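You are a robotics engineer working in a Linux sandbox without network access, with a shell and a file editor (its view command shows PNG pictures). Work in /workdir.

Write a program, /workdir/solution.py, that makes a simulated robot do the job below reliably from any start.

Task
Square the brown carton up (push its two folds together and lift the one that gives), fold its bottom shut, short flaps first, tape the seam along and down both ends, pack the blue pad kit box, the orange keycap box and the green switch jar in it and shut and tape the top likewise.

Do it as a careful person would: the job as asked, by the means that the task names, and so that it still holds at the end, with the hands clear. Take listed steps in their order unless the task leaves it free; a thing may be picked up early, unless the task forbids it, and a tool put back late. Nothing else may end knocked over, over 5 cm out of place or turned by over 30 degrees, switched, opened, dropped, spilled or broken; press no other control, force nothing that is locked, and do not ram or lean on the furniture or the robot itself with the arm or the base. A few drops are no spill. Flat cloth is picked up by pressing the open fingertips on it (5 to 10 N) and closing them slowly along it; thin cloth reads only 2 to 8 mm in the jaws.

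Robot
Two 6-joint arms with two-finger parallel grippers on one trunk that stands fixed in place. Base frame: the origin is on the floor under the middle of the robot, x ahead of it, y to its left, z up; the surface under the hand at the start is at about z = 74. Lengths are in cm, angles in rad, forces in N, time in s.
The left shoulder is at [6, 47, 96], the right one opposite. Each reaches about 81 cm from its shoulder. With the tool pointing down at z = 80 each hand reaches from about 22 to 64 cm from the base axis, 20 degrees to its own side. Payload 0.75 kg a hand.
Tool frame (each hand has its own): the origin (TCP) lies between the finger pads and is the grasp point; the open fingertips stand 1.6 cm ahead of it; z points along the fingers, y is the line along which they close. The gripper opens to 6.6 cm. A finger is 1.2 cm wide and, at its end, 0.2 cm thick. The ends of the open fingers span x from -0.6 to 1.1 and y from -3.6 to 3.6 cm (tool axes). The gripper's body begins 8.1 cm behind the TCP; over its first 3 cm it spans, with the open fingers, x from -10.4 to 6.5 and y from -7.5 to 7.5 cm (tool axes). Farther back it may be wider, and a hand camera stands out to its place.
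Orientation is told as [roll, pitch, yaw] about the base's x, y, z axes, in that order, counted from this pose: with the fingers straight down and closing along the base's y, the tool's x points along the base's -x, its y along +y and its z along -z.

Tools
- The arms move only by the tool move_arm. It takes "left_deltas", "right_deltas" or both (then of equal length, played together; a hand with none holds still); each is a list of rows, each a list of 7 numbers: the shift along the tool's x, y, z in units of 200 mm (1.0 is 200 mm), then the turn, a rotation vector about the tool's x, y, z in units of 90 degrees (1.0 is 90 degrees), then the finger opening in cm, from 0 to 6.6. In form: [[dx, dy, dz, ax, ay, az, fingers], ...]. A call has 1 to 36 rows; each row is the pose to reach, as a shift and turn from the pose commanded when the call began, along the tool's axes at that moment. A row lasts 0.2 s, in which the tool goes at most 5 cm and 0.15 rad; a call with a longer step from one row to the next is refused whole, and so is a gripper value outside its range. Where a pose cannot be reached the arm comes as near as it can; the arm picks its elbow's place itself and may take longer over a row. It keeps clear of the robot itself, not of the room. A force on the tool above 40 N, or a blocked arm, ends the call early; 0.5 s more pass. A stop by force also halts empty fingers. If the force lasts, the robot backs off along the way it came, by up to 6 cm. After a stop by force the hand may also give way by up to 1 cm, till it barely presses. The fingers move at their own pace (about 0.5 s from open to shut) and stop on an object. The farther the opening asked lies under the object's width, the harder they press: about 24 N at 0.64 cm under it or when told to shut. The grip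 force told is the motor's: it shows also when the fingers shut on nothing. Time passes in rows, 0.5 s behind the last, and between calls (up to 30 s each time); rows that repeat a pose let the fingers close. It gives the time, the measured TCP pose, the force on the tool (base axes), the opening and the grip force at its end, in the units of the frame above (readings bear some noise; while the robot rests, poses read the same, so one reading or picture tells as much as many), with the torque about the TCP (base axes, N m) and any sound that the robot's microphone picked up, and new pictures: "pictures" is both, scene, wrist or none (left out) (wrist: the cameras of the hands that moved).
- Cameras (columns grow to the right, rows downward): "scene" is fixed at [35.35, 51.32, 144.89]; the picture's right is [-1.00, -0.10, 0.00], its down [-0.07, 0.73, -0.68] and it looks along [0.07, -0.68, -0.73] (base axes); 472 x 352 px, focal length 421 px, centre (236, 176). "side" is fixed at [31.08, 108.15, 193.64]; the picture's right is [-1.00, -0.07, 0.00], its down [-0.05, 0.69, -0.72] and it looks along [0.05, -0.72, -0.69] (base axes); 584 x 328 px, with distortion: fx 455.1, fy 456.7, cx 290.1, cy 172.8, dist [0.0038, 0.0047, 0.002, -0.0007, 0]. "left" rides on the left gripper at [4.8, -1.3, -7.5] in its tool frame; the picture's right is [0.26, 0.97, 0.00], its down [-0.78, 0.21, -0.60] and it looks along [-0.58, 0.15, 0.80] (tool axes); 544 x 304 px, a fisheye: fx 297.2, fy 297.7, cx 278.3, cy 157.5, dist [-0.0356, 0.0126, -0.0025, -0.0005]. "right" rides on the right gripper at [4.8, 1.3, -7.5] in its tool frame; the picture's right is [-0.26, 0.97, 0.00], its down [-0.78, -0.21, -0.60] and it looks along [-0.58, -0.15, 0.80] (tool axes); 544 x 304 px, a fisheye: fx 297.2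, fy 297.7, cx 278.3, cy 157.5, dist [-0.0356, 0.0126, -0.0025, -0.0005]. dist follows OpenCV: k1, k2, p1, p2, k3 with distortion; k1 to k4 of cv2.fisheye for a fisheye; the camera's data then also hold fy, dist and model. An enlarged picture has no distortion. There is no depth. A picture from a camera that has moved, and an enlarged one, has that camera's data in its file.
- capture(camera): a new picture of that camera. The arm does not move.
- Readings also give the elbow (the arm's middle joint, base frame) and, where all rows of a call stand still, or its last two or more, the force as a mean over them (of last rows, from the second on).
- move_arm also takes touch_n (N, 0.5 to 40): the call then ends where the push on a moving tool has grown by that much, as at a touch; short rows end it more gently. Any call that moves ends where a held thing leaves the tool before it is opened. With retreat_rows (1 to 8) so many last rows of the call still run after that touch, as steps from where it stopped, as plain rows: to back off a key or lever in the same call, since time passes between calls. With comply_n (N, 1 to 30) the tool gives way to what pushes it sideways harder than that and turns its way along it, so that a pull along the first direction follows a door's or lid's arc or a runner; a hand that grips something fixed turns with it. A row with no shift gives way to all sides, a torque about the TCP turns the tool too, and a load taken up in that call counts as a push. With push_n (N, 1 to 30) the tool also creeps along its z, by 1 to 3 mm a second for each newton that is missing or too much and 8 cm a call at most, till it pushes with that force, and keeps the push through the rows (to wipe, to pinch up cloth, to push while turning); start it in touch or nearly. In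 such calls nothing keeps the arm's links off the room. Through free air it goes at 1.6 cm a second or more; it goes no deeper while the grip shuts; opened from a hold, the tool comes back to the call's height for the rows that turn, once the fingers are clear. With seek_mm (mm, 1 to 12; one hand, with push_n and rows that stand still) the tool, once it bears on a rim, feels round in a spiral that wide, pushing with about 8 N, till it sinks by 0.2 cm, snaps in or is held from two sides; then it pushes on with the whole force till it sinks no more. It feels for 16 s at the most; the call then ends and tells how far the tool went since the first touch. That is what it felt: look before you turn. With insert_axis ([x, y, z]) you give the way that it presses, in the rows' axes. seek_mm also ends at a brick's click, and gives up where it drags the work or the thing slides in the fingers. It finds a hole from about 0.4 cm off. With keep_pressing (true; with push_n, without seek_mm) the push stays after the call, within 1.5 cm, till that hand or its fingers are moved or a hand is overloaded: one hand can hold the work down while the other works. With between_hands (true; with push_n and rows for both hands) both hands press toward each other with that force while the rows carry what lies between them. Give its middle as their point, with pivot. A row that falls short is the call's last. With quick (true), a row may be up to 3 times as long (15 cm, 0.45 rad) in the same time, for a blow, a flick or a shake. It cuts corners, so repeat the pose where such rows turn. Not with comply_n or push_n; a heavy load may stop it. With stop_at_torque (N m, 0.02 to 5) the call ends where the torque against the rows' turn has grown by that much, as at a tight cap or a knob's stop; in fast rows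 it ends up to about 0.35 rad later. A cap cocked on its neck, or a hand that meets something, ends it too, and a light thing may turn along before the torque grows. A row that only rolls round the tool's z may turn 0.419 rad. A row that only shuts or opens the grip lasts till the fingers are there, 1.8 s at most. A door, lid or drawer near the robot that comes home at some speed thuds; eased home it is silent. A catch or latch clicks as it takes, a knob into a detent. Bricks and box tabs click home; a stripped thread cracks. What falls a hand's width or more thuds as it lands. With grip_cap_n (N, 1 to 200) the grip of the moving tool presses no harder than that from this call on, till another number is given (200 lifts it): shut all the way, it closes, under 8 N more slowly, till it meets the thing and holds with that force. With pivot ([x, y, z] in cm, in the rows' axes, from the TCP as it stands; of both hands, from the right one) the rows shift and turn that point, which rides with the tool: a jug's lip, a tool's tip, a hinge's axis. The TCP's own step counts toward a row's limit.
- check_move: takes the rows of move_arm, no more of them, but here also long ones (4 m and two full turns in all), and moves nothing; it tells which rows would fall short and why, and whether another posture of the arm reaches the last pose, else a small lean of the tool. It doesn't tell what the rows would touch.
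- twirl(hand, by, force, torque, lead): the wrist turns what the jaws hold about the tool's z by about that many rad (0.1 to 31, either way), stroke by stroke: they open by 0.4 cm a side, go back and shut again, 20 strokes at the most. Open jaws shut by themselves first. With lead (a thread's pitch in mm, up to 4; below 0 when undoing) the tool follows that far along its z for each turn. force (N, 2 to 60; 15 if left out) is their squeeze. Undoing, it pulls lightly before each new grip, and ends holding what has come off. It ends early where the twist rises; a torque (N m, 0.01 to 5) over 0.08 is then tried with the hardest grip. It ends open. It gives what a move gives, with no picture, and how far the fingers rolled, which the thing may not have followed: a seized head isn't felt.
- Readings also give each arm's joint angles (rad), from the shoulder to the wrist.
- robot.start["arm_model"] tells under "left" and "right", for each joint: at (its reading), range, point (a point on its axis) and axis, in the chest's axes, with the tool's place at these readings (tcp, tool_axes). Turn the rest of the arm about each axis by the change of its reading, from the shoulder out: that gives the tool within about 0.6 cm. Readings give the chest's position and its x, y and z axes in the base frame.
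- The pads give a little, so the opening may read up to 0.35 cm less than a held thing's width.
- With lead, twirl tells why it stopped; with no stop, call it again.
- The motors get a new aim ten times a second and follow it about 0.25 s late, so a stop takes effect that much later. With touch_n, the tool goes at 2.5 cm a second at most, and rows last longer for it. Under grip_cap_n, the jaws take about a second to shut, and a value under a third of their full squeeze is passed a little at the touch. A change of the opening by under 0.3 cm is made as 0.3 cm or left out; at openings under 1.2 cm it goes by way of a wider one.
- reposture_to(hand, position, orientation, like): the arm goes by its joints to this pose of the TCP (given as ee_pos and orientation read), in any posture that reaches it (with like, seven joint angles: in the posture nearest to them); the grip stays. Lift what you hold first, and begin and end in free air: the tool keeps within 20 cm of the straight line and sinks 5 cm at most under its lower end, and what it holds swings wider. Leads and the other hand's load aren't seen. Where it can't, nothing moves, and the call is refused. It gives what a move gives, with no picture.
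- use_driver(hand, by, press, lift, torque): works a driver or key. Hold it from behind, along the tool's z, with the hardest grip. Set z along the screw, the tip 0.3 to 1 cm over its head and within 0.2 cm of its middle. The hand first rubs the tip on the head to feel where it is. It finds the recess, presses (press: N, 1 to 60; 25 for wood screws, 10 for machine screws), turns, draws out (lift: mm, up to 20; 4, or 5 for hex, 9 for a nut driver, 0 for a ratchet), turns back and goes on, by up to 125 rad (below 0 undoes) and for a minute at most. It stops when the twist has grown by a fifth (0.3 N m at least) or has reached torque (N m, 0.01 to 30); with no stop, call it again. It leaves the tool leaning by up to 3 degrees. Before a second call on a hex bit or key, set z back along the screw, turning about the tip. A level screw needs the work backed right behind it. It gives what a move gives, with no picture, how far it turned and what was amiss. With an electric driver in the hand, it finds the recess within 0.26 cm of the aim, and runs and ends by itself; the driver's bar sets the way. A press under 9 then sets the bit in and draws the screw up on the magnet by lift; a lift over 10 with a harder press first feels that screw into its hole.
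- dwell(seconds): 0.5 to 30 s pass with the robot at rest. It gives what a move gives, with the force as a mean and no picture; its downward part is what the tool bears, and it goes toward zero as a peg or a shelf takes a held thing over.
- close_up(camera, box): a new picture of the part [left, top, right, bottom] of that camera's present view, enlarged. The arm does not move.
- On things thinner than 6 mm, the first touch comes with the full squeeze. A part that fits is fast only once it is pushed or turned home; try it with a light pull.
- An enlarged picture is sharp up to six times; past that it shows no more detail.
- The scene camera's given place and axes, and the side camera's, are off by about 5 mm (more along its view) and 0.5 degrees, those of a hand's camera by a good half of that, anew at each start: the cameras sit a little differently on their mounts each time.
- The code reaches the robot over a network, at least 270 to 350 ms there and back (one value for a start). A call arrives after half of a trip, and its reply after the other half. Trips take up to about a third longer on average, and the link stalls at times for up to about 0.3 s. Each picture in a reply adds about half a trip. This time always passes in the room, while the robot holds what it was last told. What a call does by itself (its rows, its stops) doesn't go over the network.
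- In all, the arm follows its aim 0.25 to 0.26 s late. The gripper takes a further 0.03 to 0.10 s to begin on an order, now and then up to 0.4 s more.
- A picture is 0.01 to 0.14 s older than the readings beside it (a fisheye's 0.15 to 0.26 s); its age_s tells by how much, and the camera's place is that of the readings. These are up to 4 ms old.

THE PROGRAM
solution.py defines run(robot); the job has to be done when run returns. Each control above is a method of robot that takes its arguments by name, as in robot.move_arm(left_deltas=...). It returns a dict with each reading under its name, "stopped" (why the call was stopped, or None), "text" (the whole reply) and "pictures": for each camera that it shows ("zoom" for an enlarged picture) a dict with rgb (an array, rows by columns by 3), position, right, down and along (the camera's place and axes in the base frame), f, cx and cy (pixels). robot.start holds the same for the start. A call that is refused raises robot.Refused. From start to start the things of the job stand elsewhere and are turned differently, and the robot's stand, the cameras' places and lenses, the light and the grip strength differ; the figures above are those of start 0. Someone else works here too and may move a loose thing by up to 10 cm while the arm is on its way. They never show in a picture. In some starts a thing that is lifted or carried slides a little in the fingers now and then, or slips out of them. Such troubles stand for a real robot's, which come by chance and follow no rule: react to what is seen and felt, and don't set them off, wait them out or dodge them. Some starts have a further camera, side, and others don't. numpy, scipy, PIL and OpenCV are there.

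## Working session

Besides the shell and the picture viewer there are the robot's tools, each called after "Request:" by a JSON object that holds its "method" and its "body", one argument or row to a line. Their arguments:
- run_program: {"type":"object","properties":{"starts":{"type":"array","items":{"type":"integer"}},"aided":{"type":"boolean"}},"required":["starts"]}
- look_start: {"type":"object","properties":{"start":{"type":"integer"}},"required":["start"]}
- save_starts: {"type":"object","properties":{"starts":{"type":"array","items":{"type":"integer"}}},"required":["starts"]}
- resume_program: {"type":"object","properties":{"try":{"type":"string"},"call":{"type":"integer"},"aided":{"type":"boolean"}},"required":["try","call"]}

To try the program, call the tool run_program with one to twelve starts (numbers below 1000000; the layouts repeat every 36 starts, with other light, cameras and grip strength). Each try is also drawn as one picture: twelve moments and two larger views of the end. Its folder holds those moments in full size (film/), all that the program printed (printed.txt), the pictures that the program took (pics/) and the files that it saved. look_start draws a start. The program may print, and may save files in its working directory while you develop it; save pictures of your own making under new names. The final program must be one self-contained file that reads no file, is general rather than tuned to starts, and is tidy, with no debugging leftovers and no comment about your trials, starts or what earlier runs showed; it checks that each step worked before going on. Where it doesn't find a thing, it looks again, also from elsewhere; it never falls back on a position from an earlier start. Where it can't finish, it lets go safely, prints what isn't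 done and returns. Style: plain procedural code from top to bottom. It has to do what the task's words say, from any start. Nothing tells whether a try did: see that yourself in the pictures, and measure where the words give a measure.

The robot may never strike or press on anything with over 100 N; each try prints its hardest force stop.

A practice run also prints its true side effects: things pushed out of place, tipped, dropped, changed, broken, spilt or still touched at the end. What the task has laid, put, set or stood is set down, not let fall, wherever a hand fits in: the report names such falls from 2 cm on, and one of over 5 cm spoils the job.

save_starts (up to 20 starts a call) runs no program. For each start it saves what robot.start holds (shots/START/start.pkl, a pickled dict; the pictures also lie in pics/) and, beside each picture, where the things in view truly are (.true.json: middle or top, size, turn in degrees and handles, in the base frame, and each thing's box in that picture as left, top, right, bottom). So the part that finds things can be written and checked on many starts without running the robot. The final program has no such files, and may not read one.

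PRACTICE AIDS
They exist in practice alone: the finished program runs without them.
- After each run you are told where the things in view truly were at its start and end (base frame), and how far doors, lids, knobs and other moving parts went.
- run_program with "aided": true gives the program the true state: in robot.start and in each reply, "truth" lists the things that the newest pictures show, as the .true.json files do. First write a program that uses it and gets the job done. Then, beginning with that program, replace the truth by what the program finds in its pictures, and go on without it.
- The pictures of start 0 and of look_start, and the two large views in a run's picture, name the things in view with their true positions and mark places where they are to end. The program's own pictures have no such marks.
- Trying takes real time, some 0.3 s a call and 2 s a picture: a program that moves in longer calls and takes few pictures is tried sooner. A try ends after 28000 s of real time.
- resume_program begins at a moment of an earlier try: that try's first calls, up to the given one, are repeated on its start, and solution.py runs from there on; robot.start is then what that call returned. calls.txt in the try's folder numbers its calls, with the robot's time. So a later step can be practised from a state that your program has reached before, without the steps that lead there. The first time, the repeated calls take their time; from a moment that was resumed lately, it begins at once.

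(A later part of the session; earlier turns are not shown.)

Request:
{"method": "run_program", "body": {
  "starts": [232,233,234,235,236,237,238,239,240,241,242,243]
}}

```text
start 232: the program ran to its end; ended at 1948 s after 1049 calls; force stops 1, the hardest at 40 N; side effects: none; picture: runs/107_start232/film.png
truly, at the start (base frame, cm): brown carton middle [41.9, -14.7, 74.2], turned -100.0 degrees; blue pad kit box middle [34.0, 6.0, 75.9], turned 0.0 degrees; brown carton inside top [37.5, -13.9, 81.8], turned -100.0 degrees; orange keycap box middle [42.2, 17.7, 75.3], turned 165.0 degrees; green switch jar middle [54.5, 9.0, 76.2], turned -102.0 degrees; brown carton left bottom flap middle [34.1, -9.8, 74.8], turned to 0.0 degrees (shut 90.0, open 0.0); brown carton front bottom flap middle [33.2, -13.2, 74.2], turned to 0.0 degrees (shut 90.0, open 0.0); brown carton back bottom flap middle [30.6, -28.0, 75.1], turned to 0.0 degrees (shut 90.0, open 0.0); brown carton left wall middle [42.5, -11.2, 74.8], turned to 2.0 degrees (shut 90.0, open 0.0); brown carton back wall middle [39.4, -29.4, 75.1], turned to 178.0 degrees (shut 90.0, open 0.0); brown carton right bottom flap middle [30.4, -31.5, 74.4], turned to -0.0 degrees (shut 90.0, open 0.0); brown carton right wall middle [38.8, -32.9, 74.4], turned to 2.0 degrees (shut 90.0, open 0.0); brown carton left top flap middle [50.9, -12.6, 74.8], turned to 0.0 degrees (shut 90.0, open 0.0); brown carton front top flap middle [50.7, -16.2, 74.2], turned to 0.0 degrees (shut 90.0, open 0.0); brown carton back top flap middle [48.2, -30.9, 75.1], turned to 0.0 degrees (shut 90.0, open 0.0); green plug middle [43.4, 38.5, 74.5], turned -90.0 degrees
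truly, at the end (base frame, cm): brown carton middle [38.3, 5.9, 79.2], turned -14.0 degrees; blue pad kit box middle [42.5, -3.2, 76.6], turned 77.0 degrees; brown carton inside top [36.5, -1.6, 74.8], turned -14.0 degrees; orange keycap box middle [30.5, -1.0, 76.0], turned -103.0 degrees; green switch jar middle [36.3, -0.4, 76.6], turned -126.0 degrees; brown carton front top flap middle [37.4, 2.2, 84.3], turned to 90.3 degrees (shut 90.0, open 0.0); brown carton left top flap middle [29.2, 0.1, 83.9], turned to 90.0 degrees (shut 90.0, open 0.0); brown carton back top flap middle [35.4, -5.3, 84.3], turned to 90.3 degrees (shut 90.0, open 0.0); green cable middle [33.8, 43.5, 74.3]; brown carton back wall middle [34.5, -9.0, 79.2], turned to 89.5 degrees (shut 90.0, open 0.0); brown carton left wall middle [25.5, 1.1, 79.2], turned to 90.5 degrees (shut 90.0, open 0.0); green plug middle [43.4, 38.5, 74.5], turned -90.0 degrees; brown carton right top flap middle [43.5, -3.3, 83.9], turned to 90.0 degrees (shut 90.0, open 0.0); brown carton left bottom flap middle [29.2, 0.1, 74.5], turned to 89.7 degrees (shut 90.0, open 0.0); green plug middle [43.4, 48.5, 74.5], turned -90.0 degrees; brown carton front bottom flap middle [37.4, 2.2, 74.2], turned to 90.0 degrees (shut 90.0, open 0.0)
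truly, parts that move: brown carton left bottom flap turns from 90 (shut) to 0 (open) degrees: 0 at the start, 0 to 151.7 on the way, 89.7 at the end; brown carton front bottom flap turns from 90 (shut) to 0 (open) degrees: 0 at the start, -5.7 to 90.3 on the way, 90 at the end; brown carton back bottom flap turns from 90 (shut) to 0 (open) degrees: 0 at the start, -4.6 to 90.4 on the way, 90 at the end; brown carton left wall turns from 90 (shut) to 0 (open) degrees: 2 at the start, 2 to 135 on the way, 90.5 at the end; brown carton back wall turns from 90 (shut) to 0 (open) degrees: 178 at the start, 45 to 178 on the way, 89.5 at the end; brown carton right bottom flap turns from 90 (shut) to 0 (open) degrees: -0 at the start, -0.1 to 153 on the way, 89.7 at the end; brown carton right wall turns from 90 (shut) to 0 (open) degrees: 2 at the start, 2 to 135 on the way, 90.5 at the end; brown carton left top flap turns from 90 (shut) to 0 (open) degrees: 0 at the start, -2.1 to 143.6 on the way, 90 at the end
The carton is packed, shut and taped.

start 233: the program ran to its end; ended at 1951 s after 1105 calls; force stops 0; side effects: none; picture: runs/107_start233/film.png
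truly, at the start (base frame, cm): brown carton middle [42.3, -9.0, 74.2], turned -90.0 degrees; blue pad kit box middle [33.9, 12.7, 75.9], turned 105.0 degrees; brown carton inside top [37.8, -9.0, 81.8], turned -90.0 degrees; orange keycap box middle [46.3, 13.1, 75.3], turned 72.0 degrees; green switch jar middle [55.3, 14.0, 76.2], turned -90.0 degrees; brown carton back bottom flap middle [33.4, -24.0, 75.1], turned to 0.0 degrees (shut 90.0, open 0.0); brown carton back wall middle [42.3, -24.0, 75.1], turned to 178.0 degrees (shut 90.0, open 0.0); brown carton right bottom flap middle [33.8, -27.5, 74.4], turned to -0.0 degrees (shut 90.0, open 0.0); brown carton right wall middle [42.3, -27.5, 74.4], turned to 2.0 degrees (shut 90.0, open 0.0); brown carton front bottom flap middle [33.4, -9.0, 74.2], turned to 0.0 degrees (shut 90.0, open 0.0); brown carton back top flap middle [51.2, -24.0, 75.1], turned to 0.0 degrees (shut 90.0, open 0.0); brown carton left bottom flap middle [33.8, -5.5, 74.8], turned to 0.0 degrees (shut 90.0, open 0.0); brown carton left wall middle [42.3, -5.5, 74.8], turned to 2.0 degrees (shut 90.0, open 0.0); brown carton right top flap middle [50.8, -27.5, 74.4], turned to -0.0 degrees (shut 90.0, open 0.0); brown carton front top flap middle [51.2, -9.0, 74.2], turned to 0.0 degrees (shut 90.0, open 0.0); brown carton left top flap middle [50.8, -5.5, 74.8], turned to 0.0 degrees (shut 90.0, open 0.0)
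truly, at the end (base frame, cm): brown carton middle [38.8, 4.3, 79.2], turned -19.0 degrees; blue pad kit box middle [42.7, -4.6, 76.6], turned -113.0 degrees; brown carton inside top [36.3, -3.0, 74.8], turned -19.0 degrees; orange keycap box middle [30.6, -0.9, 76.0], turned -113.0 degrees; brown carton back top flap middle [34.9, -6.6, 84.3], turned to 90.3 degrees (shut 90.0, open 0.0); brown carton left top flap middle [29.3, -0.6, 83.9], turned to 90.0 degrees (shut 90.0, open 0.0); brown carton front top flap middle [37.6, 0.7, 84.3], turned to 90.3 degrees (shut 90.0, open 0.0); brown carton back wall middle [33.7, -10.2, 79.2], turned to 89.6 degrees (shut 90.0, open 0.0); brown carton left wall middle [25.7, 0.6, 79.2], turned to 90.4 degrees (shut 90.0, open 0.0); brown carton right top flap middle [43.2, -5.3, 83.9], turned to 90.0 degrees (shut 90.0, open 0.0); red tape gun middle [44.7, -48.2, 76.9], turned -18.0 degrees; brown carton left bottom flap middle [29.3, -0.6, 74.5], turned to 89.7 degrees (shut 90.0, open 0.0); brown carton back bottom flap middle [34.9, -6.6, 74.2], turned to 90.0 degrees (shut 90.0, open 0.0); brown carton right wall middle [46.8, -6.6, 79.2], turned to 90.4 degrees (shut 90.0, open 0.0); brown carton front bottom flap middle [37.6, 0.7, 74.2], turned to 90.0 degrees (shut 90.0, open 0.0)
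truly, parts that move: brown carton back bottom flap turns from 90 (shut) to 0 (open) degrees: 0 at the start, -5.5 to 90.4 on the way, 90 at the end; brown carton back wall turns from 90 (shut) to 0 (open) degrees: 178 at the start, 45 to 178 on the way, 89.6 at the end; brown carton right bottom flap turns from 90 (shut) to 0 (open) degrees: -0 at the start, -0 to 151.7 on the way, 89.7 at the end; brown carton right wall turns from 90 (shut) to 0 (open) degrees: 2 at the start, 2 to 135 on the way, 90.4 at the end; brown carton front bottom flap turns from 90 (shut) to 0 (open) degrees: 0 at the start, -5.4 to 90 on the way, 90 at the end; brown carton back top flap turns from 90 (shut) to 0 (open) degrees: 0 at the start, -63.9 to 90.3 on the way, 90.3 at the end; brown carton left bottom flap turns from 90 (shut) to 0 (open) degrees: 0 at the start, 0 to 147.5 on the way, 89.7 at the end; brown carton left wall turns from 90 (shut) to 0 (open) degrees: 2 at the start, 2 to 135 on the way, 90.4 at the end
The carton is packed, shut and taped.

start 234: the program ran to its end; ended at 1978 s after 1067 calls; force stops 0; side effects: none; picture: runs/107_start234/film.png
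truly, at the start (base frame, cm): brown carton middle [50.4, -16.1, 74.2], turned -106.0 degrees; blue pad kit box middle [38.9, 8.2, 75.9], turned -46.0 degrees; brown carton inside top [46.1, -14.8, 81.8], turned -106.0 degrees; orange keycap box middle [51.3, 6.7, 75.3], turned -90.0 degrees; green switch jar middle [63.7, 8.9, 76.2], turned -77.0 degrees; brown carton back bottom flap middle [37.7, -28.0, 75.1], turned to 0.0 degrees (shut 90.0, open 0.0); brown carton right bottom flap middle [37.1, -31.5, 74.4], turned to -0.0 degrees (shut 90.0, open 0.0); brown carton front bottom flap middle [41.9, -13.6, 74.2], turned to 0.0 degrees (shut 90.0, open 0.0); brown carton back wall middle [46.3, -30.5, 75.1], turned to 178.0 degrees (shut 90.0, open 0.0); brown carton left bottom flap middle [43.2, -10.3, 74.8], turned to 0.0 degrees (shut 90.0, open 0.0); brown carton right wall middle [45.3, -33.9, 74.4], turned to 2.0 degrees (shut 90.0, open 0.0); brown carton left wall middle [51.4, -12.7, 74.8], turned to 2.0 degrees (shut 90.0, open 0.0); brown carton back top flap middle [54.8, -32.9, 75.1], turned to 0.0 degrees (shut 90.0, open 0.0); green plug middle [48.4, 38.5, 74.5], turned -90.0 degrees; brown carton right top flap middle [53.5, -36.2, 74.4], turned to -0.0 degrees (shut 90.0, open 0.0); brown carton front top flap middle [59.0, -18.5, 74.2], turned to 0.0 degrees (shut 90.0, open 0.0)
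truly, at the end (base frame, cm): brown carton middle [38.0, 4.4, 79.2], turned -14.0 degrees; blue pad kit box middle [42.2, -5.3, 76.6], turned 77.0 degrees; brown carton inside top [36.1, -3.0, 74.8], turned -14.0 degrees; orange keycap box middle [29.7, -2.2, 76.0], turned 81.0 degrees; green switch jar middle [36.1, -1.7, 76.6], turned 47.0 degrees; brown carton back top flap middle [35.1, -6.7, 84.3], turned to 90.3 degrees (shut 90.0, open 0.0); brown carton front top flap middle [37.0, 0.8, 84.3], turned to 90.3 degrees (shut 90.0, open 0.0); brown carton left top flap middle [28.9, -1.2, 83.9], turned to 90.0 degrees (shut 90.0, open 0.0); brown carton back wall middle [34.1, -10.4, 79.2], turned to 89.8 degrees (shut 90.0, open 0.0); green cable middle [38.8, 43.5, 74.3]; brown carton left wall middle [25.2, -0.2, 79.2], turned to 90.2 degrees (shut 90.0, open 0.0); brown carton right top flap middle [43.2, -4.8, 83.9], turned to 90.0 degrees (shut 90.0, open 0.0); green plug middle [48.4, 38.5, 74.5], turned -90.0 degrees; brown carton left bottom flap middle [28.9, -1.2, 74.5], turned to 89.7 degrees (shut 90.0, open 0.0); brown carton back bottom flap middle [35.1, -6.7, 74.2], turned to 90.0 degrees (shut 90.0, open 0.0); brown carton front bottom flap middle [37.0, 0.8, 74.2], turned to 90.0 degrees (shut 90.0, open 0.0)
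truly, parts that move: brown carton back bottom flap turns from 90 (shut) to 0 (open) degrees: 0 at the start, -1.2 to 90.3 on the way, 90 at the end; brown carton right bottom flap turns from 90 (shut) to 0 (open) degrees: -0 at the start, -0 to 149.1 on the way, 89.8 at the end; brown carton front bottom flap turns from 90 (shut) to 0 (open) degrees: 0 at the start, -1.4 to 90.3 on the way, 90 at the end; brown carton back wall turns from 90 (shut) to 0 (open) degrees: 178 at the start, 45 to 178 on the way, 89.8 at the end; brown carton left bottom flap turns from 90 (shut) to 0 (open) degrees: 0 at the start, 0 to 149.5 on the way, 89.7 at the end; brown carton right wall turns from 90 (shut) to 0 (open) degrees: 2 at the start, 2 to 135 on the way, 90.2 at the end; brown carton left wall turns from 90 (shut) to 0 (open) degrees: 2 at the start, 2 to 135 on the way, 90.2 at the end; brown carton back top flap turns from 90 (shut) to 0 (open) degrees: 0 at the start, -65.9 to 90.3 on the way, 90.3 at the end
The carton is packed, shut and taped.

start 235: the program ran to its end; ended at 56 s after 41 calls; force stops 0; side effects: none; picture: runs/107_start235/film.png
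truly, at the start (base frame, cm): brown carton middle [48.2, -4.4, 74.2], turned -87.0 degrees; blue pad kit box middle [47.6, 16.2, 75.9], turned 89.0 degrees; brown carton inside top [43.8, -4.7, 81.8], turned -87.0 degrees; orange keycap box middle [57.3, 15.6, 75.3], turned 97.0 degrees; green switch jar middle [66.1, 15.2, 76.2], turned -113.0 degrees; brown carton back bottom flap middle [40.2, -19.9, 75.1], turned to 0.0 degrees (shut 90.0, open 0.0); brown carton front bottom flap middle [39.4, -4.9, 74.2], turned to 0.0 degrees (shut 90.0, open 0.0); brown carton left bottom flap middle [39.5, -1.4, 74.8], turned to 0.0 degrees (shut 90.0, open 0.0); brown carton left wall middle [48.0, -0.9, 74.8], turned to 2.0 degrees (shut 90.0, open 0.0); brown carton back wall middle [49.1, -19.4, 75.1], turned to 178.0 degrees (shut 90.0, open 0.0); brown carton left top flap middle [56.5, -0.4, 74.8], turned to 0.0 degrees (shut 90.0, open 0.0); brown carton back top flap middle [57.9, -18.9, 75.1], turned to 0.0 degrees (shut 90.0, open 0.0); brown carton front top flap middle [57.1, -3.9, 74.2], turned to 0.0 degrees (shut 90.0, open 0.0); green plug middle [53.4, 48.5, 74.5], turned -90.0 degrees; green cable middle [43.8, 53.5, 74.3]
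truly, at the end (base frame, cm): brown carton middle [48.2, -4.4, 74.2], turned -87.0 degrees; blue pad kit box middle [47.6, 16.2, 75.9], turned 89.0 degrees; brown carton inside top [43.8, -4.7, 81.8], turned -87.0 degrees; orange keycap box middle [57.3, 15.6, 75.3], turned 97.0 degrees; green switch jar middle [66.1, 15.2, 76.2], turned -113.0 degrees; brown carton back bottom flap middle [40.2, -19.9, 75.1], turned to 0.0 degrees (shut 90.0, open 0.0); brown carton back wall middle [49.1, -19.4, 75.1], turned to 178.0 degrees (shut 90.0, open 0.0)
truly, parts that move: brown carton back bottom flap turns from 90 (shut) to 0 (open) degrees: 0 at the start, 0 to 0 on the way, 0 at the end; brown carton front bottom flap turns from 90 (shut) to 0 (open) degrees: 0 at the start, 0 to 0 on the way, 0 at the end; brown carton left bottom flap turns from 90 (shut) to 0 (open) degrees: 0 at the start, 0 to 0 on the way, 0 at the end; brown carton left wall turns from 90 (shut) to 0 (open) degrees: 2 at the start, 2 to 2 on the way, 2 at the end; brown carton back wall turns from 90 (shut) to 0 (open) degrees: 178 at the start, 178 to 178 on the way, 178 at the end; brown carton left top flap turns from 90 (shut) to 0 (open) degrees: 0 at the start, 0 to 0 on the way, 0 at the end; brown carton back top flap turns from 90 (shut) to 0 (open) degrees: 0 at the start, 0 to 0 on the way, 0 at the end; brown carton front top flap turns from 90 (shut) to 0 (open) degrees: 0 at the start, 0 to 0 on the way, 0 at the end
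Not done: the orange keycap box is not found, and the steps after that are not done

start 236: the program ran to its end; ended at 2175 s after 1240 calls; force stops 0; side effects: none; picture: runs/107_start236/film.png
truly, at the start (base frame, cm): brown carton middle [41.7, -5.1, 74.2], turned -76.0 degrees; blue pad kit box middle [27.2, 22.3, 75.9], turned 168.0 degrees; brown carton inside top [37.4, -6.3, 81.8], turned -76.0 degrees; orange keycap box middle [39.0, 18.1, 75.3], turned -86.0 degrees; green switch jar middle [50.9, 13.6, 76.2], turned -76.0 degrees; brown carton left bottom flap middle [32.6, -3.9, 74.8], turned to 0.0 degrees (shut 90.0, open 0.0); brown carton front bottom flap middle [33.1, -7.4, 74.2], turned to 0.0 degrees (shut 90.0, open 0.0); brown carton left wall middle [40.8, -1.7, 74.8], turned to 2.0 degrees (shut 90.0, open 0.0); brown carton back bottom flap middle [36.9, -21.9, 75.1], turned to 0.0 degrees (shut 90.0, open 0.0); brown carton back wall middle [45.5, -19.7, 75.1], turned to 178.0 degrees (shut 90.0, open 0.0); brown carton right bottom flap middle [38.1, -25.2, 74.4], turned to -0.0 degrees (shut 90.0, open 0.0); green plug middle [38.4, 43.5, 74.5], turned -90.0 degrees; brown carton left top flap middle [49.1, 0.4, 74.8], turned to 0.0 degrees (shut 90.0, open 0.0); brown carton front top flap middle [50.3, -2.9, 74.2], turned to 0.0 degrees (shut 90.0, open 0.0); brown carton right wall middle [46.3, -23.1, 74.4], turned to 2.0 degrees (shut 90.0, open 0.0); brown carton back top flap middle [54.1, -17.4, 75.1], turned to 0.0 degrees (shut 90.0, open 0.0)
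truly, at the end (base frame, cm): brown carton middle [38.6, 5.1, 79.2], turned -17.0 degrees; blue pad kit box middle [42.0, -4.4, 76.6], turned 74.0 degrees; brown carton inside top [36.3, -2.2, 74.8], turned -17.0 degrees; orange keycap box middle [30.3, -0.7, 76.0], turned 71.0 degrees; green switch jar middle [36.4, -0.4, 76.6], turned 43.0 degrees; brown carton left top flap middle [29.0, -0.1, 83.9], turned to 90.0 degrees (shut 90.0, open 0.0); brown carton front top flap middle [37.5, 1.4, 84.3], turned to 90.3 degrees (shut 90.0, open 0.0); brown carton back top flap middle [34.7, -5.8, 84.3], turned to 90.3 degrees (shut 90.0, open 0.0); brown carton back wall middle [33.5, -9.4, 79.2], turned to 88.3 degrees (shut 90.0, open 0.0); brown carton left wall middle [25.4, 1.2, 79.2], turned to 91.7 degrees (shut 90.0, open 0.0); green plug middle [38.4, 43.5, 74.5], turned -90.0 degrees; green cable middle [28.8, 48.5, 74.3]; brown carton right top flap middle [43.1, -4.3, 83.9], turned to 90.0 degrees (shut 90.0, open 0.0); brown carton left bottom flap middle [29.0, -0.1, 74.5], turned to 89.7 degrees (shut 90.0, open 0.0); red tape gun middle [49.2, -49.5, 76.9], turned 3.0 degrees; brown carton front bottom flap middle [37.5, 1.4, 74.2], turned to 90.0 degrees (shut 90.0, open 0.0)
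truly, parts that move: brown carton left bottom flap turns from 90 (shut) to 0 (open) degrees: 0 at the start, 0 to 149.6 on the way, 89.7 at the end; brown carton front bottom flap turns from 90 (shut) to 0 (open) degrees: 0 at the start, -1.8 to 90.3 on the way, 90 at the end; brown carton left wall turns from 90 (shut) to 0 (open) degrees: 2 at the start, 2 to 135 on the way, 91.7 at the end; brown carton back bottom flap turns from 90 (shut) to 0 (open) degrees: 0 at the start, -1.5 to 90.3 on the way, 90 at the end; brown carton back wall turns from 90 (shut) to 0 (open) degrees: 178 at the start, 45 to 178 on the way, 88.3 at the end; brown carton right bottom flap turns from 90 (shut) to 0 (open) degrees: -0 at the start, -0 to 149.9 on the way, 89.7 at the end; brown carton left top flap turns from 90 (shut) to 0 (open) degrees: 0 at the start, 0 to 140.1 on the way, 90 at the end; brown carton front top flap turns from 90 (shut) to 0 (open) degrees: 0 at the start, -66.1 to 90.3 on the way, 90.3 at the end
The carton is packed, shut and taped.

start 237: the program ran to its end; ended at 2375 s after 1338 calls; force stops 0; side effects: none; picture: runs/107_start237/film.png
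truly, at the start (base frame, cm): brown carton middle [32.3, -5.3, 74.2], turned -89.0 degrees; blue pad kit box middle [26.2, 12.6, 75.9], turned 170.0 degrees; brown carton inside top [27.8, -5.4, 81.8], turned -89.0 degrees; orange keycap box middle [40.6, 23.0, 75.3], turned -61.0 degrees; green switch jar middle [50.3, 14.0, 76.2], turned -90.0 degrees; brown carton left wall middle [32.2, -1.8, 74.8], turned to 2.0 degrees (shut 90.0, open 0.0); brown carton back wall middle [32.5, -20.3, 75.1], turned to 178.0 degrees (shut 90.0, open 0.0); brown carton front top flap middle [41.1, -5.2, 74.2], turned to 0.0 degrees (shut 90.0, open 0.0); brown carton left top flap middle [40.7, -1.7, 74.8], turned to 0.0 degrees (shut 90.0, open 0.0); brown carton back top flap middle [41.4, -20.2, 75.1], turned to 0.0 degrees (shut 90.0, open 0.0); brown carton front bottom flap middle [23.4, -5.5, 74.2], turned to 0.0 degrees (shut 90.0, open 0.0); brown carton left bottom flap middle [23.7, -1.9, 74.8], turned to 0.0 degrees (shut 90.0, open 0.0); brown carton back bottom flap middle [23.6, -20.4, 75.1], turned to 0.0 degrees (shut 90.0, open 0.0); brown carton right wall middle [32.5, -23.8, 74.4], turned to 2.0 degrees (shut 90.0, open 0.0); brown carton right top flap middle [41.0, -23.7, 74.4], turned to -0.0 degrees (shut 90.0, open 0.0); brown carton right bottom flap middle [24.0, -23.9, 74.4], turned to -0.0 degrees (shut 90.0, open 0.0)
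truly, at the end (base frame, cm): brown carton middle [38.5, 4.9, 79.2], turned -19.0 degrees; blue pad kit box middle [41.9, -5.1, 76.6], turned 68.0 degrees; brown carton inside top [36.0, -2.4, 74.8], turned -19.0 degrees; orange keycap box middle [29.6, -1.1, 76.0], turned 67.0 degrees; green switch jar middle [36.0, -1.1, 76.6], turned 30.0 degrees; brown carton left top flap middle [29.1, 0.0, 83.9], turned to 90.0 degrees (shut 90.0, open 0.0); brown carton front top flap middle [37.3, 1.3, 84.3], turned to 90.3 degrees (shut 90.0, open 0.0); brown carton back top flap middle [34.9, -6.1, 84.3], turned to 90.3 degrees (shut 90.0, open 0.0); brown carton back wall middle [33.6, -9.7, 79.2], turned to 90.5 degrees (shut 90.0, open 0.0); brown carton left wall middle [25.5, 1.2, 79.2], turned to 89.5 degrees (shut 90.0, open 0.0); green plug middle [38.4, 43.5, 74.5], turned -90.0 degrees; red tape gun middle [40.3, -48.4, 76.9], turned -19.0 degrees; green cable middle [28.8, 48.5, 74.3]; brown carton right top flap middle [43.0, -4.8, 83.9], turned to 90.0 degrees (shut 90.0, open 0.0); brown carton left bottom flap middle [29.1, 0.0, 74.5], turned to 89.7 degrees (shut 90.0, open 0.0); brown carton front bottom flap middle [37.3, 1.3, 74.2], turned to 90.0 degrees (shut 90.0, open 0.0)
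truly, parts that move: brown carton left wall turns from 90 (shut) to 0 (open) degrees: 2 at the start, 2 to 135 on the way, 89.5 at the end; brown carton back wall turns from 90 (shut) to 0 (open) degrees: 178 at the start, 45 to 178 on the way, 90.5 at the end; brown carton front top flap turns from 90 (shut) to 0 (open) degrees: 0 at the start, -65.7 to 90.3 on the way, 90.3 at the end; brown carton left top flap turns from 90 (shut) to 0 (open) degrees: 0 at the start, 0 to 142.8 on the way, 90 at the end; brown carton back top flap turns from 90 (shut) to 0 (open) degrees: 0 at the start, -70.7 to 90.3 on the way, 90.3 at the end; brown carton front bottom flap turns from 90 (shut) to 0 (open) degrees: 0 at the start, -5.5 to 90.3 on the way, 90 at the end; brown carton left bottom flap turns from 90 (shut) to 0 (open) degrees: 0 at the start, 0 to 147.3 on the way, 89.7 at the end; brown carton back bottom flap turns from 90 (shut) to 0 (open) degrees: 0 at the start, -4.1 to 90.3 on the way, 90 at the end
The carton is packed, shut and taped.

start 238: the program ran to its end; ended at 2611 s after 1450 calls; force stops 2, the hardest at 47 N; side effects: none; picture: runs/107_start238/film.png
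truly, at the start (base frame, cm): brown carton middle [38.0, -5.5, 74.2], turned -104.0 degrees; blue pad kit box middle [33.1, 16.5, 75.9], turned -94.0 degrees; brown carton inside top [33.7, -4.5, 81.8], turned -104.0 degrees; orange keycap box middle [45.2, 17.8, 75.3], turned 76.0 degrees; green switch jar middle [55.1, 12.4, 76.2], turned -73.0 degrees; brown carton back wall middle [34.4, -20.1, 75.1], turned to 178.0 degrees (shut 90.0, open 0.0); brown carton left wall middle [38.8, -2.1, 74.8], turned to 2.0 degrees (shut 90.0, open 0.0); brown carton back bottom flap middle [25.8, -18.0, 75.1], turned to 0.0 degrees (shut 90.0, open 0.0); brown carton front bottom flap middle [29.4, -3.4, 74.2], turned to 0.0 degrees (shut 90.0, open 0.0); brown carton left bottom flap middle [30.6, -0.1, 74.8], turned to 0.0 degrees (shut 90.0, open 0.0); brown carton back top flap middle [43.1, -22.2, 75.1], turned to 0.0 degrees (shut 90.0, open 0.0); brown carton front top flap middle [46.6, -7.6, 74.2], turned to 0.0 degrees (shut 90.0, open 0.0); brown carton left top flap middle [47.1, -4.1, 74.8], turned to 0.0 degrees (shut 90.0, open 0.0); green plug middle [43.4, 43.5, 74.5], turned -90.0 degrees; leaflet middle [66.8, -18.9, 87.3], turned -92.0 degrees; green cable middle [33.8, 48.5, 74.3]
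truly, at the end (base frame, cm): brown carton middle [37.5, 4.4, 79.2], turned -13.0 degrees; blue pad kit box middle [42.4, -5.0, 77.4], turned 76.0 degrees; brown carton inside top [35.8, -3.1, 74.8], turned -13.0 degrees; orange keycap box middle [30.0, -2.5, 76.0], turned -106.0 degrees; green switch jar middle [36.5, -2.2, 76.6], turned 47.0 degrees; brown carton back top flap middle [35.1, -6.9, 84.3], turned to 90.3 degrees (shut 90.0, open 0.0); brown carton front top flap middle [36.6, 0.7, 84.3], turned to 90.1 degrees (shut 90.0, open 0.0); brown carton back wall middle [34.3, -10.6, 79.2], turned to 90.9 degrees (shut 90.0, open 0.0); brown carton left top flap middle [28.7, -1.4, 83.9], turned to 90.0 degrees (shut 90.0, open 0.0); brown carton left wall middle [25.0, -0.7, 79.2], turned to 89.1 degrees (shut 90.0, open 0.0); brown carton right top flap middle [43.1, -4.8, 83.9], turned to 90.0 degrees (shut 90.0, open 0.0); brown carton back bottom flap middle [35.1, -6.9, 74.2], turned to 90.0 degrees (shut 90.0, open 0.0); brown carton front bottom flap middle [36.6, 0.7, 74.2], turned to 90.0 degrees (shut 90.0, open 0.0); brown carton left bottom flap middle [28.7, -1.4, 74.5], turned to 89.7 degrees (shut 90.0, open 0.0)
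truly, parts that move: brown carton back wall turns from 90 (shut) to 0 (open) degrees: 178 at the start, 45 to 178 on the way, 90.9 at the end; brown carton left wall turns from 90 (shut) to 0 (open) degrees: 2 at the start, 2 to 135 on the way, 89.1 at the end; brown carton back bottom flap turns from 90 (shut) to 0 (open) degrees: 0 at the start, -6.8 to 90.3 on the way, 90 at the end; brown carton front bottom flap turns from 90 (shut) to 0 (open) degrees: 0 at the start, -7.4 to 90.3 on the way, 90 at the end; brown carton left bottom flap turns from 90 (shut) to 0 (open) degrees: 0 at the start, 0 to 148.2 on the way, 89.7 at the end; brown carton back top flap turns from 90 (shut) to 0 (open) degrees: 0 at the start, -13.1 to 90.3 on the way, 90.3 at the end; brown carton front top flap turns from 90 (shut) to 0 (open) degrees: 0 at the start, -32.3 to 90.3 on the way, 90.1 at the end; brown carton left top flap turns from 90 (shut) to 0 (open) degrees: 0 at the start, -1.2 to 145 on the way, 90 at the end
The carton is packed, shut and taped.

start 239: the program ran to its end; ended at 2008 s after 1121 calls; force stops 0; side effects: none; picture: runs/107_start239/film.png
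truly, at the start (base frame, cm): brown carton middle [39.0, -12.4, 74.2], turned -96.0 degrees; blue pad kit box middle [27.4, 15.3, 75.9], turned 24.0 degrees; brown carton inside top [34.5, -11.9, 81.8], turned -96.0 degrees; orange keycap box middle [40.5, 8.4, 75.3], turned 106.0 degrees; green switch jar middle [53.6, 9.3, 76.2], turned -113.0 degrees; brown carton back wall middle [37.3, -27.3, 75.1], turned to 178.0 degrees (shut 90.0, open 0.0); brown carton back top flap middle [46.1, -28.3, 75.1], turned to 0.0 degrees (shut 90.0, open 0.0); brown carton right wall middle [36.9, -30.8, 74.4], turned to 2.0 degrees (shut 90.0, open 0.0); brown carton right top flap middle [45.4, -31.7, 74.4], turned to -0.0 degrees (shut 90.0, open 0.0); brown carton front top flap middle [47.8, -13.4, 74.2], turned to 0.0 degrees (shut 90.0, open 0.0); brown carton back bottom flap middle [28.5, -26.3, 75.1], turned to 0.0 degrees (shut 90.0, open 0.0); brown carton left wall middle [39.4, -8.9, 74.8], turned to 2.0 degrees (shut 90.0, open 0.0); brown carton left top flap middle [47.8, -9.9, 74.8], turned to 0.0 degrees (shut 90.0, open 0.0); brown carton right bottom flap middle [28.5, -29.8, 74.4], turned to -0.0 degrees (shut 90.0, open 0.0); leaflet middle [66.0, -19.7, 87.3], turned -100.0 degrees; brown carton front bottom flap middle [30.1, -11.4, 74.2], turned to 0.0 degrees (shut 90.0, open 0.0)
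truly, at the end (base frame, cm): brown carton middle [38.6, 5.4, 79.2], turned -17.0 degrees; blue pad kit box middle [42.5, -4.3, 76.6], turned 71.0 degrees; brown carton inside top [36.3, -1.9, 74.8], turned -17.0 degrees; orange keycap box middle [30.4, -0.3, 76.0], turned -107.0 degrees; green switch jar middle [36.7, -0.4, 76.6], turned 4.0 degrees; brown carton left top flap middle [29.4, 0.3, 83.9], turned to 90.0 degrees (shut 90.0, open 0.0); brown carton front top flap middle [37.4, 1.7, 84.3], turned to 90.3 degrees (shut 90.0, open 0.0); green plug middle [38.4, 38.5, 74.5], turned -90.0 degrees; green cable middle [28.8, 43.5, 74.3]; brown carton back top flap middle [35.3, -5.7, 84.3], turned to 90.3 degrees (shut 90.0, open 0.0); brown carton back wall middle [34.2, -9.4, 79.2], turned to 91.0 degrees (shut 90.0, open 0.0); brown carton left wall middle [25.7, 1.3, 79.2], turned to 89.0 degrees (shut 90.0, open 0.0); red tape gun middle [40.3, -51.9, 76.9], turned 7.0 degrees; green plug middle [38.4, 48.5, 74.5], turned -90.0 degrees; brown carton right top flap middle [43.4, -4.2, 83.9], turned to 90.0 degrees (shut 90.0, open 0.0); second keyboard half middle [49.8, 43.7, 76.1], turned -90.0 degrees
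truly, parts that move: brown carton back wall turns from 90 (shut) to 0 (open) degrees: 178 at the start, 45 to 178 on the way, 91 at the end; brown carton back top flap turns from 90 (shut) to 0 (open) degrees: 0 at the start, -72.5 to 90.3 on the way, 90.3 at the end; brown carton right wall turns from 90 (shut) to 0 (open) degrees: 2 at the start, 2 to 135 on the way, 89 at the end; brown carton right top flap turns from 90 (shut) to 0 (open) degrees: -0 at the start, -0 to 125.2 on the way, 90 at the end; brown carton front top flap turns from 90 (shut) to 0 (open) degrees: 0 at the start, -66.7 to 90.3 on the way, 90.3 at the end; brown carton back bottom flap turns from 90 (shut) to 0 (open) degrees: 0 at the start, -5.7 to 90.3 on the way, 90 at the end; brown carton left wall turns from 90 (shut) to 0 (open) degrees: 2 at the start, 2 to 135 on the way, 89 at the end; brown carton left top flap turns from 90 (shut) to 0 (open) degrees: 0 at the start, -2.5 to 149.1 on the way, 90 at the end
The carton is packed, shut and taped.

start 240: the program ran to its end; ended at 2198 s after 1201 calls; force stops 1, the hardest at 52 N; side effects: none; picture: runs/107_start240/film.png
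truly, at the start (base frame, cm): brown carton middle [40.2, 1.9, 74.2], turned -109.0 degrees; blue pad kit box middle [25.4, 14.1, 75.9], turned -89.0 degrees; brown carton inside top [36.0, 3.3, 81.8], turned -109.0 degrees; orange keycap box middle [37.5, 28.2, 75.3], turned 43.0 degrees; green switch jar middle [53.1, 15.5, 76.2], turned -97.0 degrees; brown carton back bottom flap middle [27.0, -9.5, 75.1], turned to 0.0 degrees (shut 90.0, open 0.0); brown carton right bottom flap middle [26.3, -13.0, 74.4], turned to -0.0 degrees (shut 90.0, open 0.0); brown carton back wall middle [35.4, -12.3, 75.1], turned to 178.0 degrees (shut 90.0, open 0.0); brown carton right wall middle [34.3, -15.7, 74.4], turned to 2.0 degrees (shut 90.0, open 0.0); brown carton front bottom flap middle [31.8, 4.7, 74.2], turned to 0.0 degrees (shut 90.0, open 0.0); green plug middle [38.4, 48.5, 74.5], turned -90.0 degrees; brown carton left bottom flap middle [33.3, 7.9, 74.8], turned to 0.0 degrees (shut 90.0, open 0.0); brown carton back top flap middle [43.9, -15.2, 75.1], turned to 0.0 degrees (shut 90.0, open 0.0); brown carton right top flap middle [42.4, -18.4, 74.4], turned to -0.0 degrees (shut 90.0, open 0.0); brown carton left wall middle [41.3, 5.2, 74.8], turned to 2.0 degrees (shut 90.0, open 0.0); second keyboard half middle [49.8, 53.7, 76.1], turned -90.0 degrees
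truly, at the end (base frame, cm): brown carton middle [37.9, 5.0, 79.2], turned -12.0 degrees; blue pad kit box middle [42.0, -4.2, 76.6], turned 77.0 degrees; brown carton inside top [36.2, -2.5, 74.8], turned -12.0 degrees; orange keycap box middle [29.5, -1.2, 76.0], turned 78.0 degrees; green switch jar middle [35.8, -0.3, 76.6], turned 14.0 degrees; brown carton front top flap middle [37.1, 1.3, 84.3], turned to 90.3 degrees (shut 90.0, open 0.0); brown carton back top flap middle [34.9, -6.2, 84.3], turned to 90.3 degrees (shut 90.0, open 0.0); brown carton left top flap middle [28.7, -1.0, 83.9], turned to 90.0 degrees (shut 90.0, open 0.0); brown carton back wall middle [34.1, -9.9, 79.2], turned to 87.9 degrees (shut 90.0, open 0.0); brown carton left wall middle [25.0, -0.1, 79.2], turned to 92.0 degrees (shut 90.0, open 0.0); red tape gun middle [45.0, -47.5, 76.9], turned -18.0 degrees; brown carton right top flap middle [43.2, -3.9, 83.9], turned to 90.0 degrees (shut 90.0, open 0.0); green plug middle [38.4, 48.5, 74.5], turned -90.0 degrees; green cable middle [28.8, 53.5, 74.3]; brown carton left bottom flap middle [28.7, -1.0, 74.5], turned to 89.7 degrees (shut 90.0, open 0.0); brown carton front bottom flap middle [37.1, 1.3, 74.2], turned to 90.0 degrees (shut 90.0, open 0.0)
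truly, parts that move: brown carton back bottom flap turns from 90 (shut) to 0 (open) degrees: 0 at the start, -2.9 to 90.3 on the way, 90 at the end; brown carton right bottom flap turns from 90 (shut) to 0 (open) degrees: -0 at the start, -0.1 to 150.2 on the way, 89.7 at the end; brown carton back wall turns from 90 (shut) to 0 (open) degrees: 178 at the start, 45 to 178 on the way, 87.9 at the end; brown carton right wall turns from 90 (shut) to 0 (open) degrees: 2 at the start, 2 to 135 on the way, 92 at the end; brown carton front bottom flap turns from 90 (shut) to 0 (open) degrees: 0 at the start, -3.5 to 90 on the way, 90 at the end; brown carton left bottom flap turns from 90 (shut) to 0 (open) degrees: 0 at the start, 0 to 144.9 on the way, 89.7 at the end; brown carton back top flap turns from 90 (shut) to 0 (open) degrees: 0 at the start, -68.1 to 90.3 on the way, 90.3 at the end; brown carton right top flap turns from 90 (shut) to 0 (open) degrees: -0 at the start, -0.6 to 129.9 on the way, 90 at the end
The carton is packed, shut and taped.

start 241: the program ran to its end; ended at 1922 s after 1042 calls; force stops 1, the hardest at 40 N; side effects: none; picture: runs/107_start241/film.png
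truly, at the start (base frame, cm): brown carton middle [43.5, -15.7, 74.2], turned -74.0 degrees; blue pad kit box middle [37.7, 16.5, 75.9], turned -83.0 degrees; brown carton inside top [39.2, -16.9, 81.8], turned -74.0 degrees; orange keycap box middle [46.7, 14.6, 75.3], turned -78.0 degrees; green switch jar middle [57.1, 8.9, 76.2], turned -105.0 degrees; brown carton left bottom flap middle [34.3, -14.6, 74.8], turned to 0.0 degrees (shut 90.0, open 0.0); brown carton front bottom flap middle [34.9, -18.1, 74.2], turned to 0.0 degrees (shut 90.0, open 0.0); brown carton left wall middle [42.5, -12.3, 74.8], turned to 2.0 degrees (shut 90.0, open 0.0); brown carton back bottom flap middle [39.0, -32.5, 75.1], turned to 0.0 degrees (shut 90.0, open 0.0); brown carton left top flap middle [50.7, -10.0, 74.8], turned to 0.0 degrees (shut 90.0, open 0.0); brown carton back wall middle [47.6, -30.1, 75.1], turned to 178.0 degrees (shut 90.0, open 0.0); brown carton front top flap middle [52.0, -13.3, 74.2], turned to 0.0 degrees (shut 90.0, open 0.0); brown carton right bottom flap middle [40.4, -35.8, 74.4], turned to -0.0 degrees (shut 90.0, open 0.0); brown carton right wall middle [48.5, -33.5, 74.4], turned to 2.0 degrees (shut 90.0, open 0.0); brown carton back top flap middle [56.1, -27.7, 75.1], turned to 0.0 degrees (shut 90.0, open 0.0); green plug middle [48.4, 38.5, 74.5], turned -90.0 degrees
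truly, at the end (base frame, cm): brown carton middle [37.8, 4.8, 79.2], turned -14.0 degrees; blue pad kit box middle [42.5, -3.7, 76.6], turned 79.0 degrees; brown carton inside top [35.9, -2.6, 74.8], turned -14.0 degrees; orange keycap box middle [30.3, -1.2, 76.0], turned 80.0 degrees; green switch jar middle [36.5, -0.2, 76.6], turned 20.0 degrees; brown carton front top flap middle [36.9, 1.1, 84.3], turned to 90.3 degrees (shut 90.0, open 0.0); brown carton left top flap middle [29.0, -0.8, 83.9], turned to 90.0 degrees (shut 90.0, open 0.0); brown carton back top flap middle [35.4, -6.5, 84.3], turned to 90.3 degrees (shut 90.0, open 0.0); brown carton back wall middle [34.5, -10.2, 79.2], turned to 91.7 degrees (shut 90.0, open 0.0); brown carton left wall middle [25.3, 0.0, 79.2], turned to 88.3 degrees (shut 90.0, open 0.0); green cable middle [38.8, 43.5, 74.3]; brown carton right top flap middle [43.3, -4.6, 83.9], turned to 90.0 degrees (shut 90.0, open 0.0); green plug middle [48.4, 38.5, 74.5], turned -90.0 degrees; brown carton left bottom flap middle [29.0, -0.8, 74.5], turned to 89.7 degrees (shut 90.0, open 0.0); brown carton front bottom flap middle [36.9, 1.1, 74.2], turned to 90.0 degrees (shut 90.0, open 0.0); brown carton back bottom flap middle [35.4, -6.5, 74.2], turned to 90.0 degrees (shut 90.0, open 0.0)
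truly, parts that move: brown carton left bottom flap turns from 90 (shut) to 0 (open) degrees: 0 at the start, 0 to 153.5 on the way, 89.7 at the end; brown carton front bottom flap turns from 90 (shut) to 0 (open) degrees: 0 at the start, -4.4 to 90.3 on the way, 90 at the end; brown carton left wall turns from 90 (shut) to 0 (open) degrees: 2 at the start, 2 to 135 on the way, 88.3 at the end; brown carton back bottom flap turns from 90 (shut) to 0 (open) degrees: 0 at the start, -4.1 to 90.3 on the way, 90 at the end; brown carton left top flap turns from 90 (shut) to 0 (open) degrees: 0 at the start, -0.3 to 149.1 on the way, 90 at the end; brown carton back wall turns from 90 (shut) to 0 (open) degrees: 178 at the start, 45 to 178 on the way, 91.7 at the end; brown carton front top flap turns from 90 (shut) to 0 (open) degrees: 0 at the start, -62.1 to 90.3 on the way, 90.3 at the end; brown carton right bottom flap turns from 90 (shut) to 0 (open) degrees: -0 at the start, -0 to 149.9 on the way, 89.8 at the end
The carton is packed, shut and taped.

start 242: the program ran to its end; ended at 2390 s after 1357 calls; force stops 4, the hardest at 51 N; side effects: none; picture: runs/107_start242/film.png
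truly, at the start (base frame, cm): brown carton middle [33.5, -1.1, 74.2], turned -70.0 degrees; blue pad kit box middle [27.6, 18.2, 75.9], turned 156.0 degrees; brown carton inside top [29.3, -2.6, 81.8], turned -70.0 degrees; orange keycap box middle [39.3, 23.5, 75.3], turned -93.0 degrees; green switch jar middle [46.9, 19.3, 76.2], turned -95.0 degrees; brown carton left wall middle [32.3, 2.2, 74.8], turned to 2.0 degrees (shut 90.0, open 0.0); brown carton back wall middle [38.6, -15.1, 75.1], turned to 178.0 degrees (shut 90.0, open 0.0); brown carton front bottom flap middle [25.1, -4.1, 74.2], turned to 0.0 degrees (shut 90.0, open 0.0); brown carton left bottom flap middle [24.3, -0.7, 74.8], turned to 0.0 degrees (shut 90.0, open 0.0); brown carton front top flap middle [41.8, 2.0, 74.2], turned to 0.0 degrees (shut 90.0, open 0.0); brown carton left top flap middle [40.3, 5.2, 74.8], turned to 0.0 degrees (shut 90.0, open 0.0); brown carton back bottom flap middle [30.3, -18.2, 75.1], turned to 0.0 degrees (shut 90.0, open 0.0); brown carton back top flap middle [47.0, -12.1, 75.1], turned to 0.0 degrees (shut 90.0, open 0.0); brown carton right wall middle [39.8, -18.5, 74.4], turned to 2.0 degrees (shut 90.0, open 0.0); brown carton right bottom flap middle [31.8, -21.3, 74.4], turned to -0.0 degrees (shut 90.0, open 0.0); brown carton right top flap middle [47.8, -15.5, 74.4], turned to -0.0 degrees (shut 90.0, open 0.0)
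truly, at the end (base frame, cm): brown carton middle [38.7, 5.5, 79.2], turned -20.0 degrees; blue pad kit box middle [42.4, -3.6, 76.6], turned -113.0 degrees; brown carton inside top [36.1, -1.7, 74.8], turned -20.0 degrees; orange keycap box middle [30.5, 0.2, 76.0], turned 70.0 degrees; green switch jar middle [36.7, 0.5, 76.6], turned 25.0 degrees; brown carton left top flap middle [29.2, 0.7, 83.9], turned to 90.0 degrees (shut 90.0, open 0.0); brown carton front top flap middle [37.4, 1.9, 84.3], turned to 90.3 degrees (shut 90.0, open 0.0); brown carton back top flap middle [34.9, -5.4, 84.3], turned to 90.3 degrees (shut 90.0, open 0.0); red tape gun middle [38.1, -47.9, 76.9], turned -32.0 degrees; brown carton back wall middle [33.6, -9.0, 79.2], turned to 90.3 degrees (shut 90.0, open 0.0); brown carton left wall middle [25.6, 2.0, 79.2], turned to 89.7 degrees (shut 90.0, open 0.0); brown carton right top flap middle [43.1, -4.2, 83.9], turned to 90.0 degrees (shut 90.0, open 0.0); green plug middle [38.4, 48.5, 74.5], turned -90.0 degrees; brown carton left bottom flap middle [29.2, 0.7, 74.5], turned to 89.7 degrees (shut 90.0, open 0.0); green cable middle [28.8, 53.5, 74.3]; brown carton back bottom flap middle [34.9, -5.4, 74.2], turned to 90.0 degrees (shut 90.0, open 0.0)
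truly, parts that move: brown carton left wall turns from 90 (shut) to 0 (open) degrees: 2 at the start, 2 to 135 on the way, 89.7 at the end; brown carton back wall turns from 90 (shut) to 0 (open) degrees: 178 at the start, 45 to 178 on the way, 90.3 at the end; brown carton front bottom flap turns from 90 (shut) to 0 (open) degrees: 0 at the start, -4.2 to 90.3 on the way, 90 at the end; brown carton left bottom flap turns from 90 (shut) to 0 (open) degrees: 0 at the start, -0.1 to 148.9 on the way, 89.7 at the end; brown carton front top flap turns from 90 (shut) to 0 (open) degrees: 0 at the start, -73.9 to 90.3 on the way, 90.3 at the end; brown carton left top flap turns from 90 (shut) to 0 (open) degrees: 0 at the start, -1.6 to 143.3 on the way, 90 at the end; brown carton back bottom flap turns from 90 (shut) to 0 (open) degrees: 0 at the start, -5.4 to 90.3 on the way, 90 at the end; brown carton back top flap turns from 90 (shut) to 0 (open) degrees: 0 at the start, -59.8 to 90.3 on the way, 90.3 at the end
The carton is packed, shut and taped.

start 243: the program ran to its end; ended at 2235 s after 1221 calls; force stops 0; side effects: none; picture: runs/107_start243/film.png
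truly, at the start (base frame, cm): brown carton middle [41.9, -18.0, 74.2], turned -88.0 degrees; blue pad kit box middle [36.2, 13.1, 75.9], turned -99.0 degrees; brown carton inside top [37.5, -18.2, 81.8], turned -88.0 degrees; orange keycap box middle [45.4, 4.3, 75.3], turned -103.0 degrees; green switch jar middle [55.3, 9.0, 76.2], turned -90.0 degrees; brown carton back bottom flap middle [33.7, -33.3, 75.1], turned to 0.0 degrees (shut 90.0, open 0.0); brown carton back wall middle [42.5, -33.0, 75.1], turned to 178.0 degrees (shut 90.0, open 0.0); brown carton right bottom flap middle [34.2, -36.8, 74.4], turned to -0.0 degrees (shut 90.0, open 0.0); brown carton right wall middle [42.7, -36.5, 74.4], turned to 2.0 degrees (shut 90.0, open 0.0); brown carton front bottom flap middle [33.1, -18.4, 74.2], turned to 0.0 degrees (shut 90.0, open 0.0); brown carton left bottom flap middle [33.3, -14.8, 74.8], turned to 0.0 degrees (shut 90.0, open 0.0); brown carton left wall middle [41.8, -14.5, 74.8], turned to 2.0 degrees (shut 90.0, open 0.0); brown carton back top flap middle [51.4, -32.6, 75.1], turned to 0.0 degrees (shut 90.0, open 0.0); brown carton right top flap middle [51.2, -36.2, 74.4], turned to -0.0 degrees (shut 90.0, open 0.0); brown carton front top flap middle [50.8, -17.7, 74.2], turned to 0.0 degrees (shut 90.0, open 0.0); brown carton left top flap middle [50.3, -14.2, 74.8], turned to 0.0 degrees (shut 90.0, open 0.0)
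truly, at the end (base frame, cm): brown carton middle [38.5, 4.8, 79.2], turned -17.0 degrees; blue pad kit box middle [42.8, -4.4, 76.6], turned 68.0 degrees; brown carton inside top [36.2, -2.5, 74.8], turned -17.0 degrees; orange keycap box middle [30.1, -0.3, 76.0], turned -107.0 degrees; green switch jar middle [37.0, -0.5, 76.6], turned 29.0 degrees; brown carton back top flap middle [35.2, -6.2, 84.3], turned to 90.3 degrees (shut 90.0, open 0.0); brown carton left top flap middle [29.2, -0.3, 83.9], turned to 90.0 degrees (shut 90.0, open 0.0); brown carton front top flap middle [37.4, 1.2, 84.3], turned to 90.3 degrees (shut 90.0, open 0.0); brown carton back wall middle [34.0, -9.9, 79.2], turned to 90.5 degrees (shut 90.0, open 0.0); brown carton left wall middle [25.6, 0.8, 79.2], turned to 89.5 degrees (shut 90.0, open 0.0); brown carton right top flap middle [43.3, -4.7, 83.9], turned to 90.0 degrees (shut 90.0, open 0.0); red tape gun middle [44.2, -51.7, 76.9], turned -2.0 degrees; brown carton left bottom flap middle [29.2, -0.3, 74.5], turned to 89.7 degrees (shut 90.0, open 0.0); brown carton back bottom flap middle [35.2, -6.2, 74.2], turned to 90.0 degrees (shut 90.0, open 0.0); brown carton front bottom flap middle [37.4, 1.2, 74.2], turned to 90.0 degrees (shut 90.0, open 0.0); brown carton right wall middle [46.9, -5.9, 79.2], turned to 89.5 degrees (shut 90.0, open 0.0)
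truly, parts that move: brown carton back bottom flap turns from 90 (shut) to 0 (open) degrees: 0 at the start, -2.7 to 90.3 on the way, 90 at the end; brown carton back wall turns from 90 (shut) to 0 (open) degrees: 178 at the start, 45 to 178 on the way, 90.5 at the end; brown carton right bottom flap turns from 90 (shut) to 0 (open) degrees: -0 at the start, -0 to 152.9 on the way, 89.7 at the end; brown carton right wall turns from 90 (shut) to 0 (open) degrees: 2 at the start, 2 to 135 on the way, 89.5 at the end; brown carton front bottom flap turns from 90 (shut) to 0 (open) degrees: 0 at the start, -3.5 to 90.3 on the way, 90 at the end; brown carton left bottom flap turns from 90 (shut) to 0 (open) degrees: 0 at the start, 0 to 146.5 on the way, 89.7 at the end; brown carton left wall turns from 90 (shut) to 0 (open) degrees: 2 at the start, 2 to 135 on the way, 89.5 at the end; brown carton back top flap turns from 90 (shut) to 0 (open) degrees: 0 at the start, -75.5 to 90.3 on the way, 90.3 at the end
The carton is packed, shut and taped.
```

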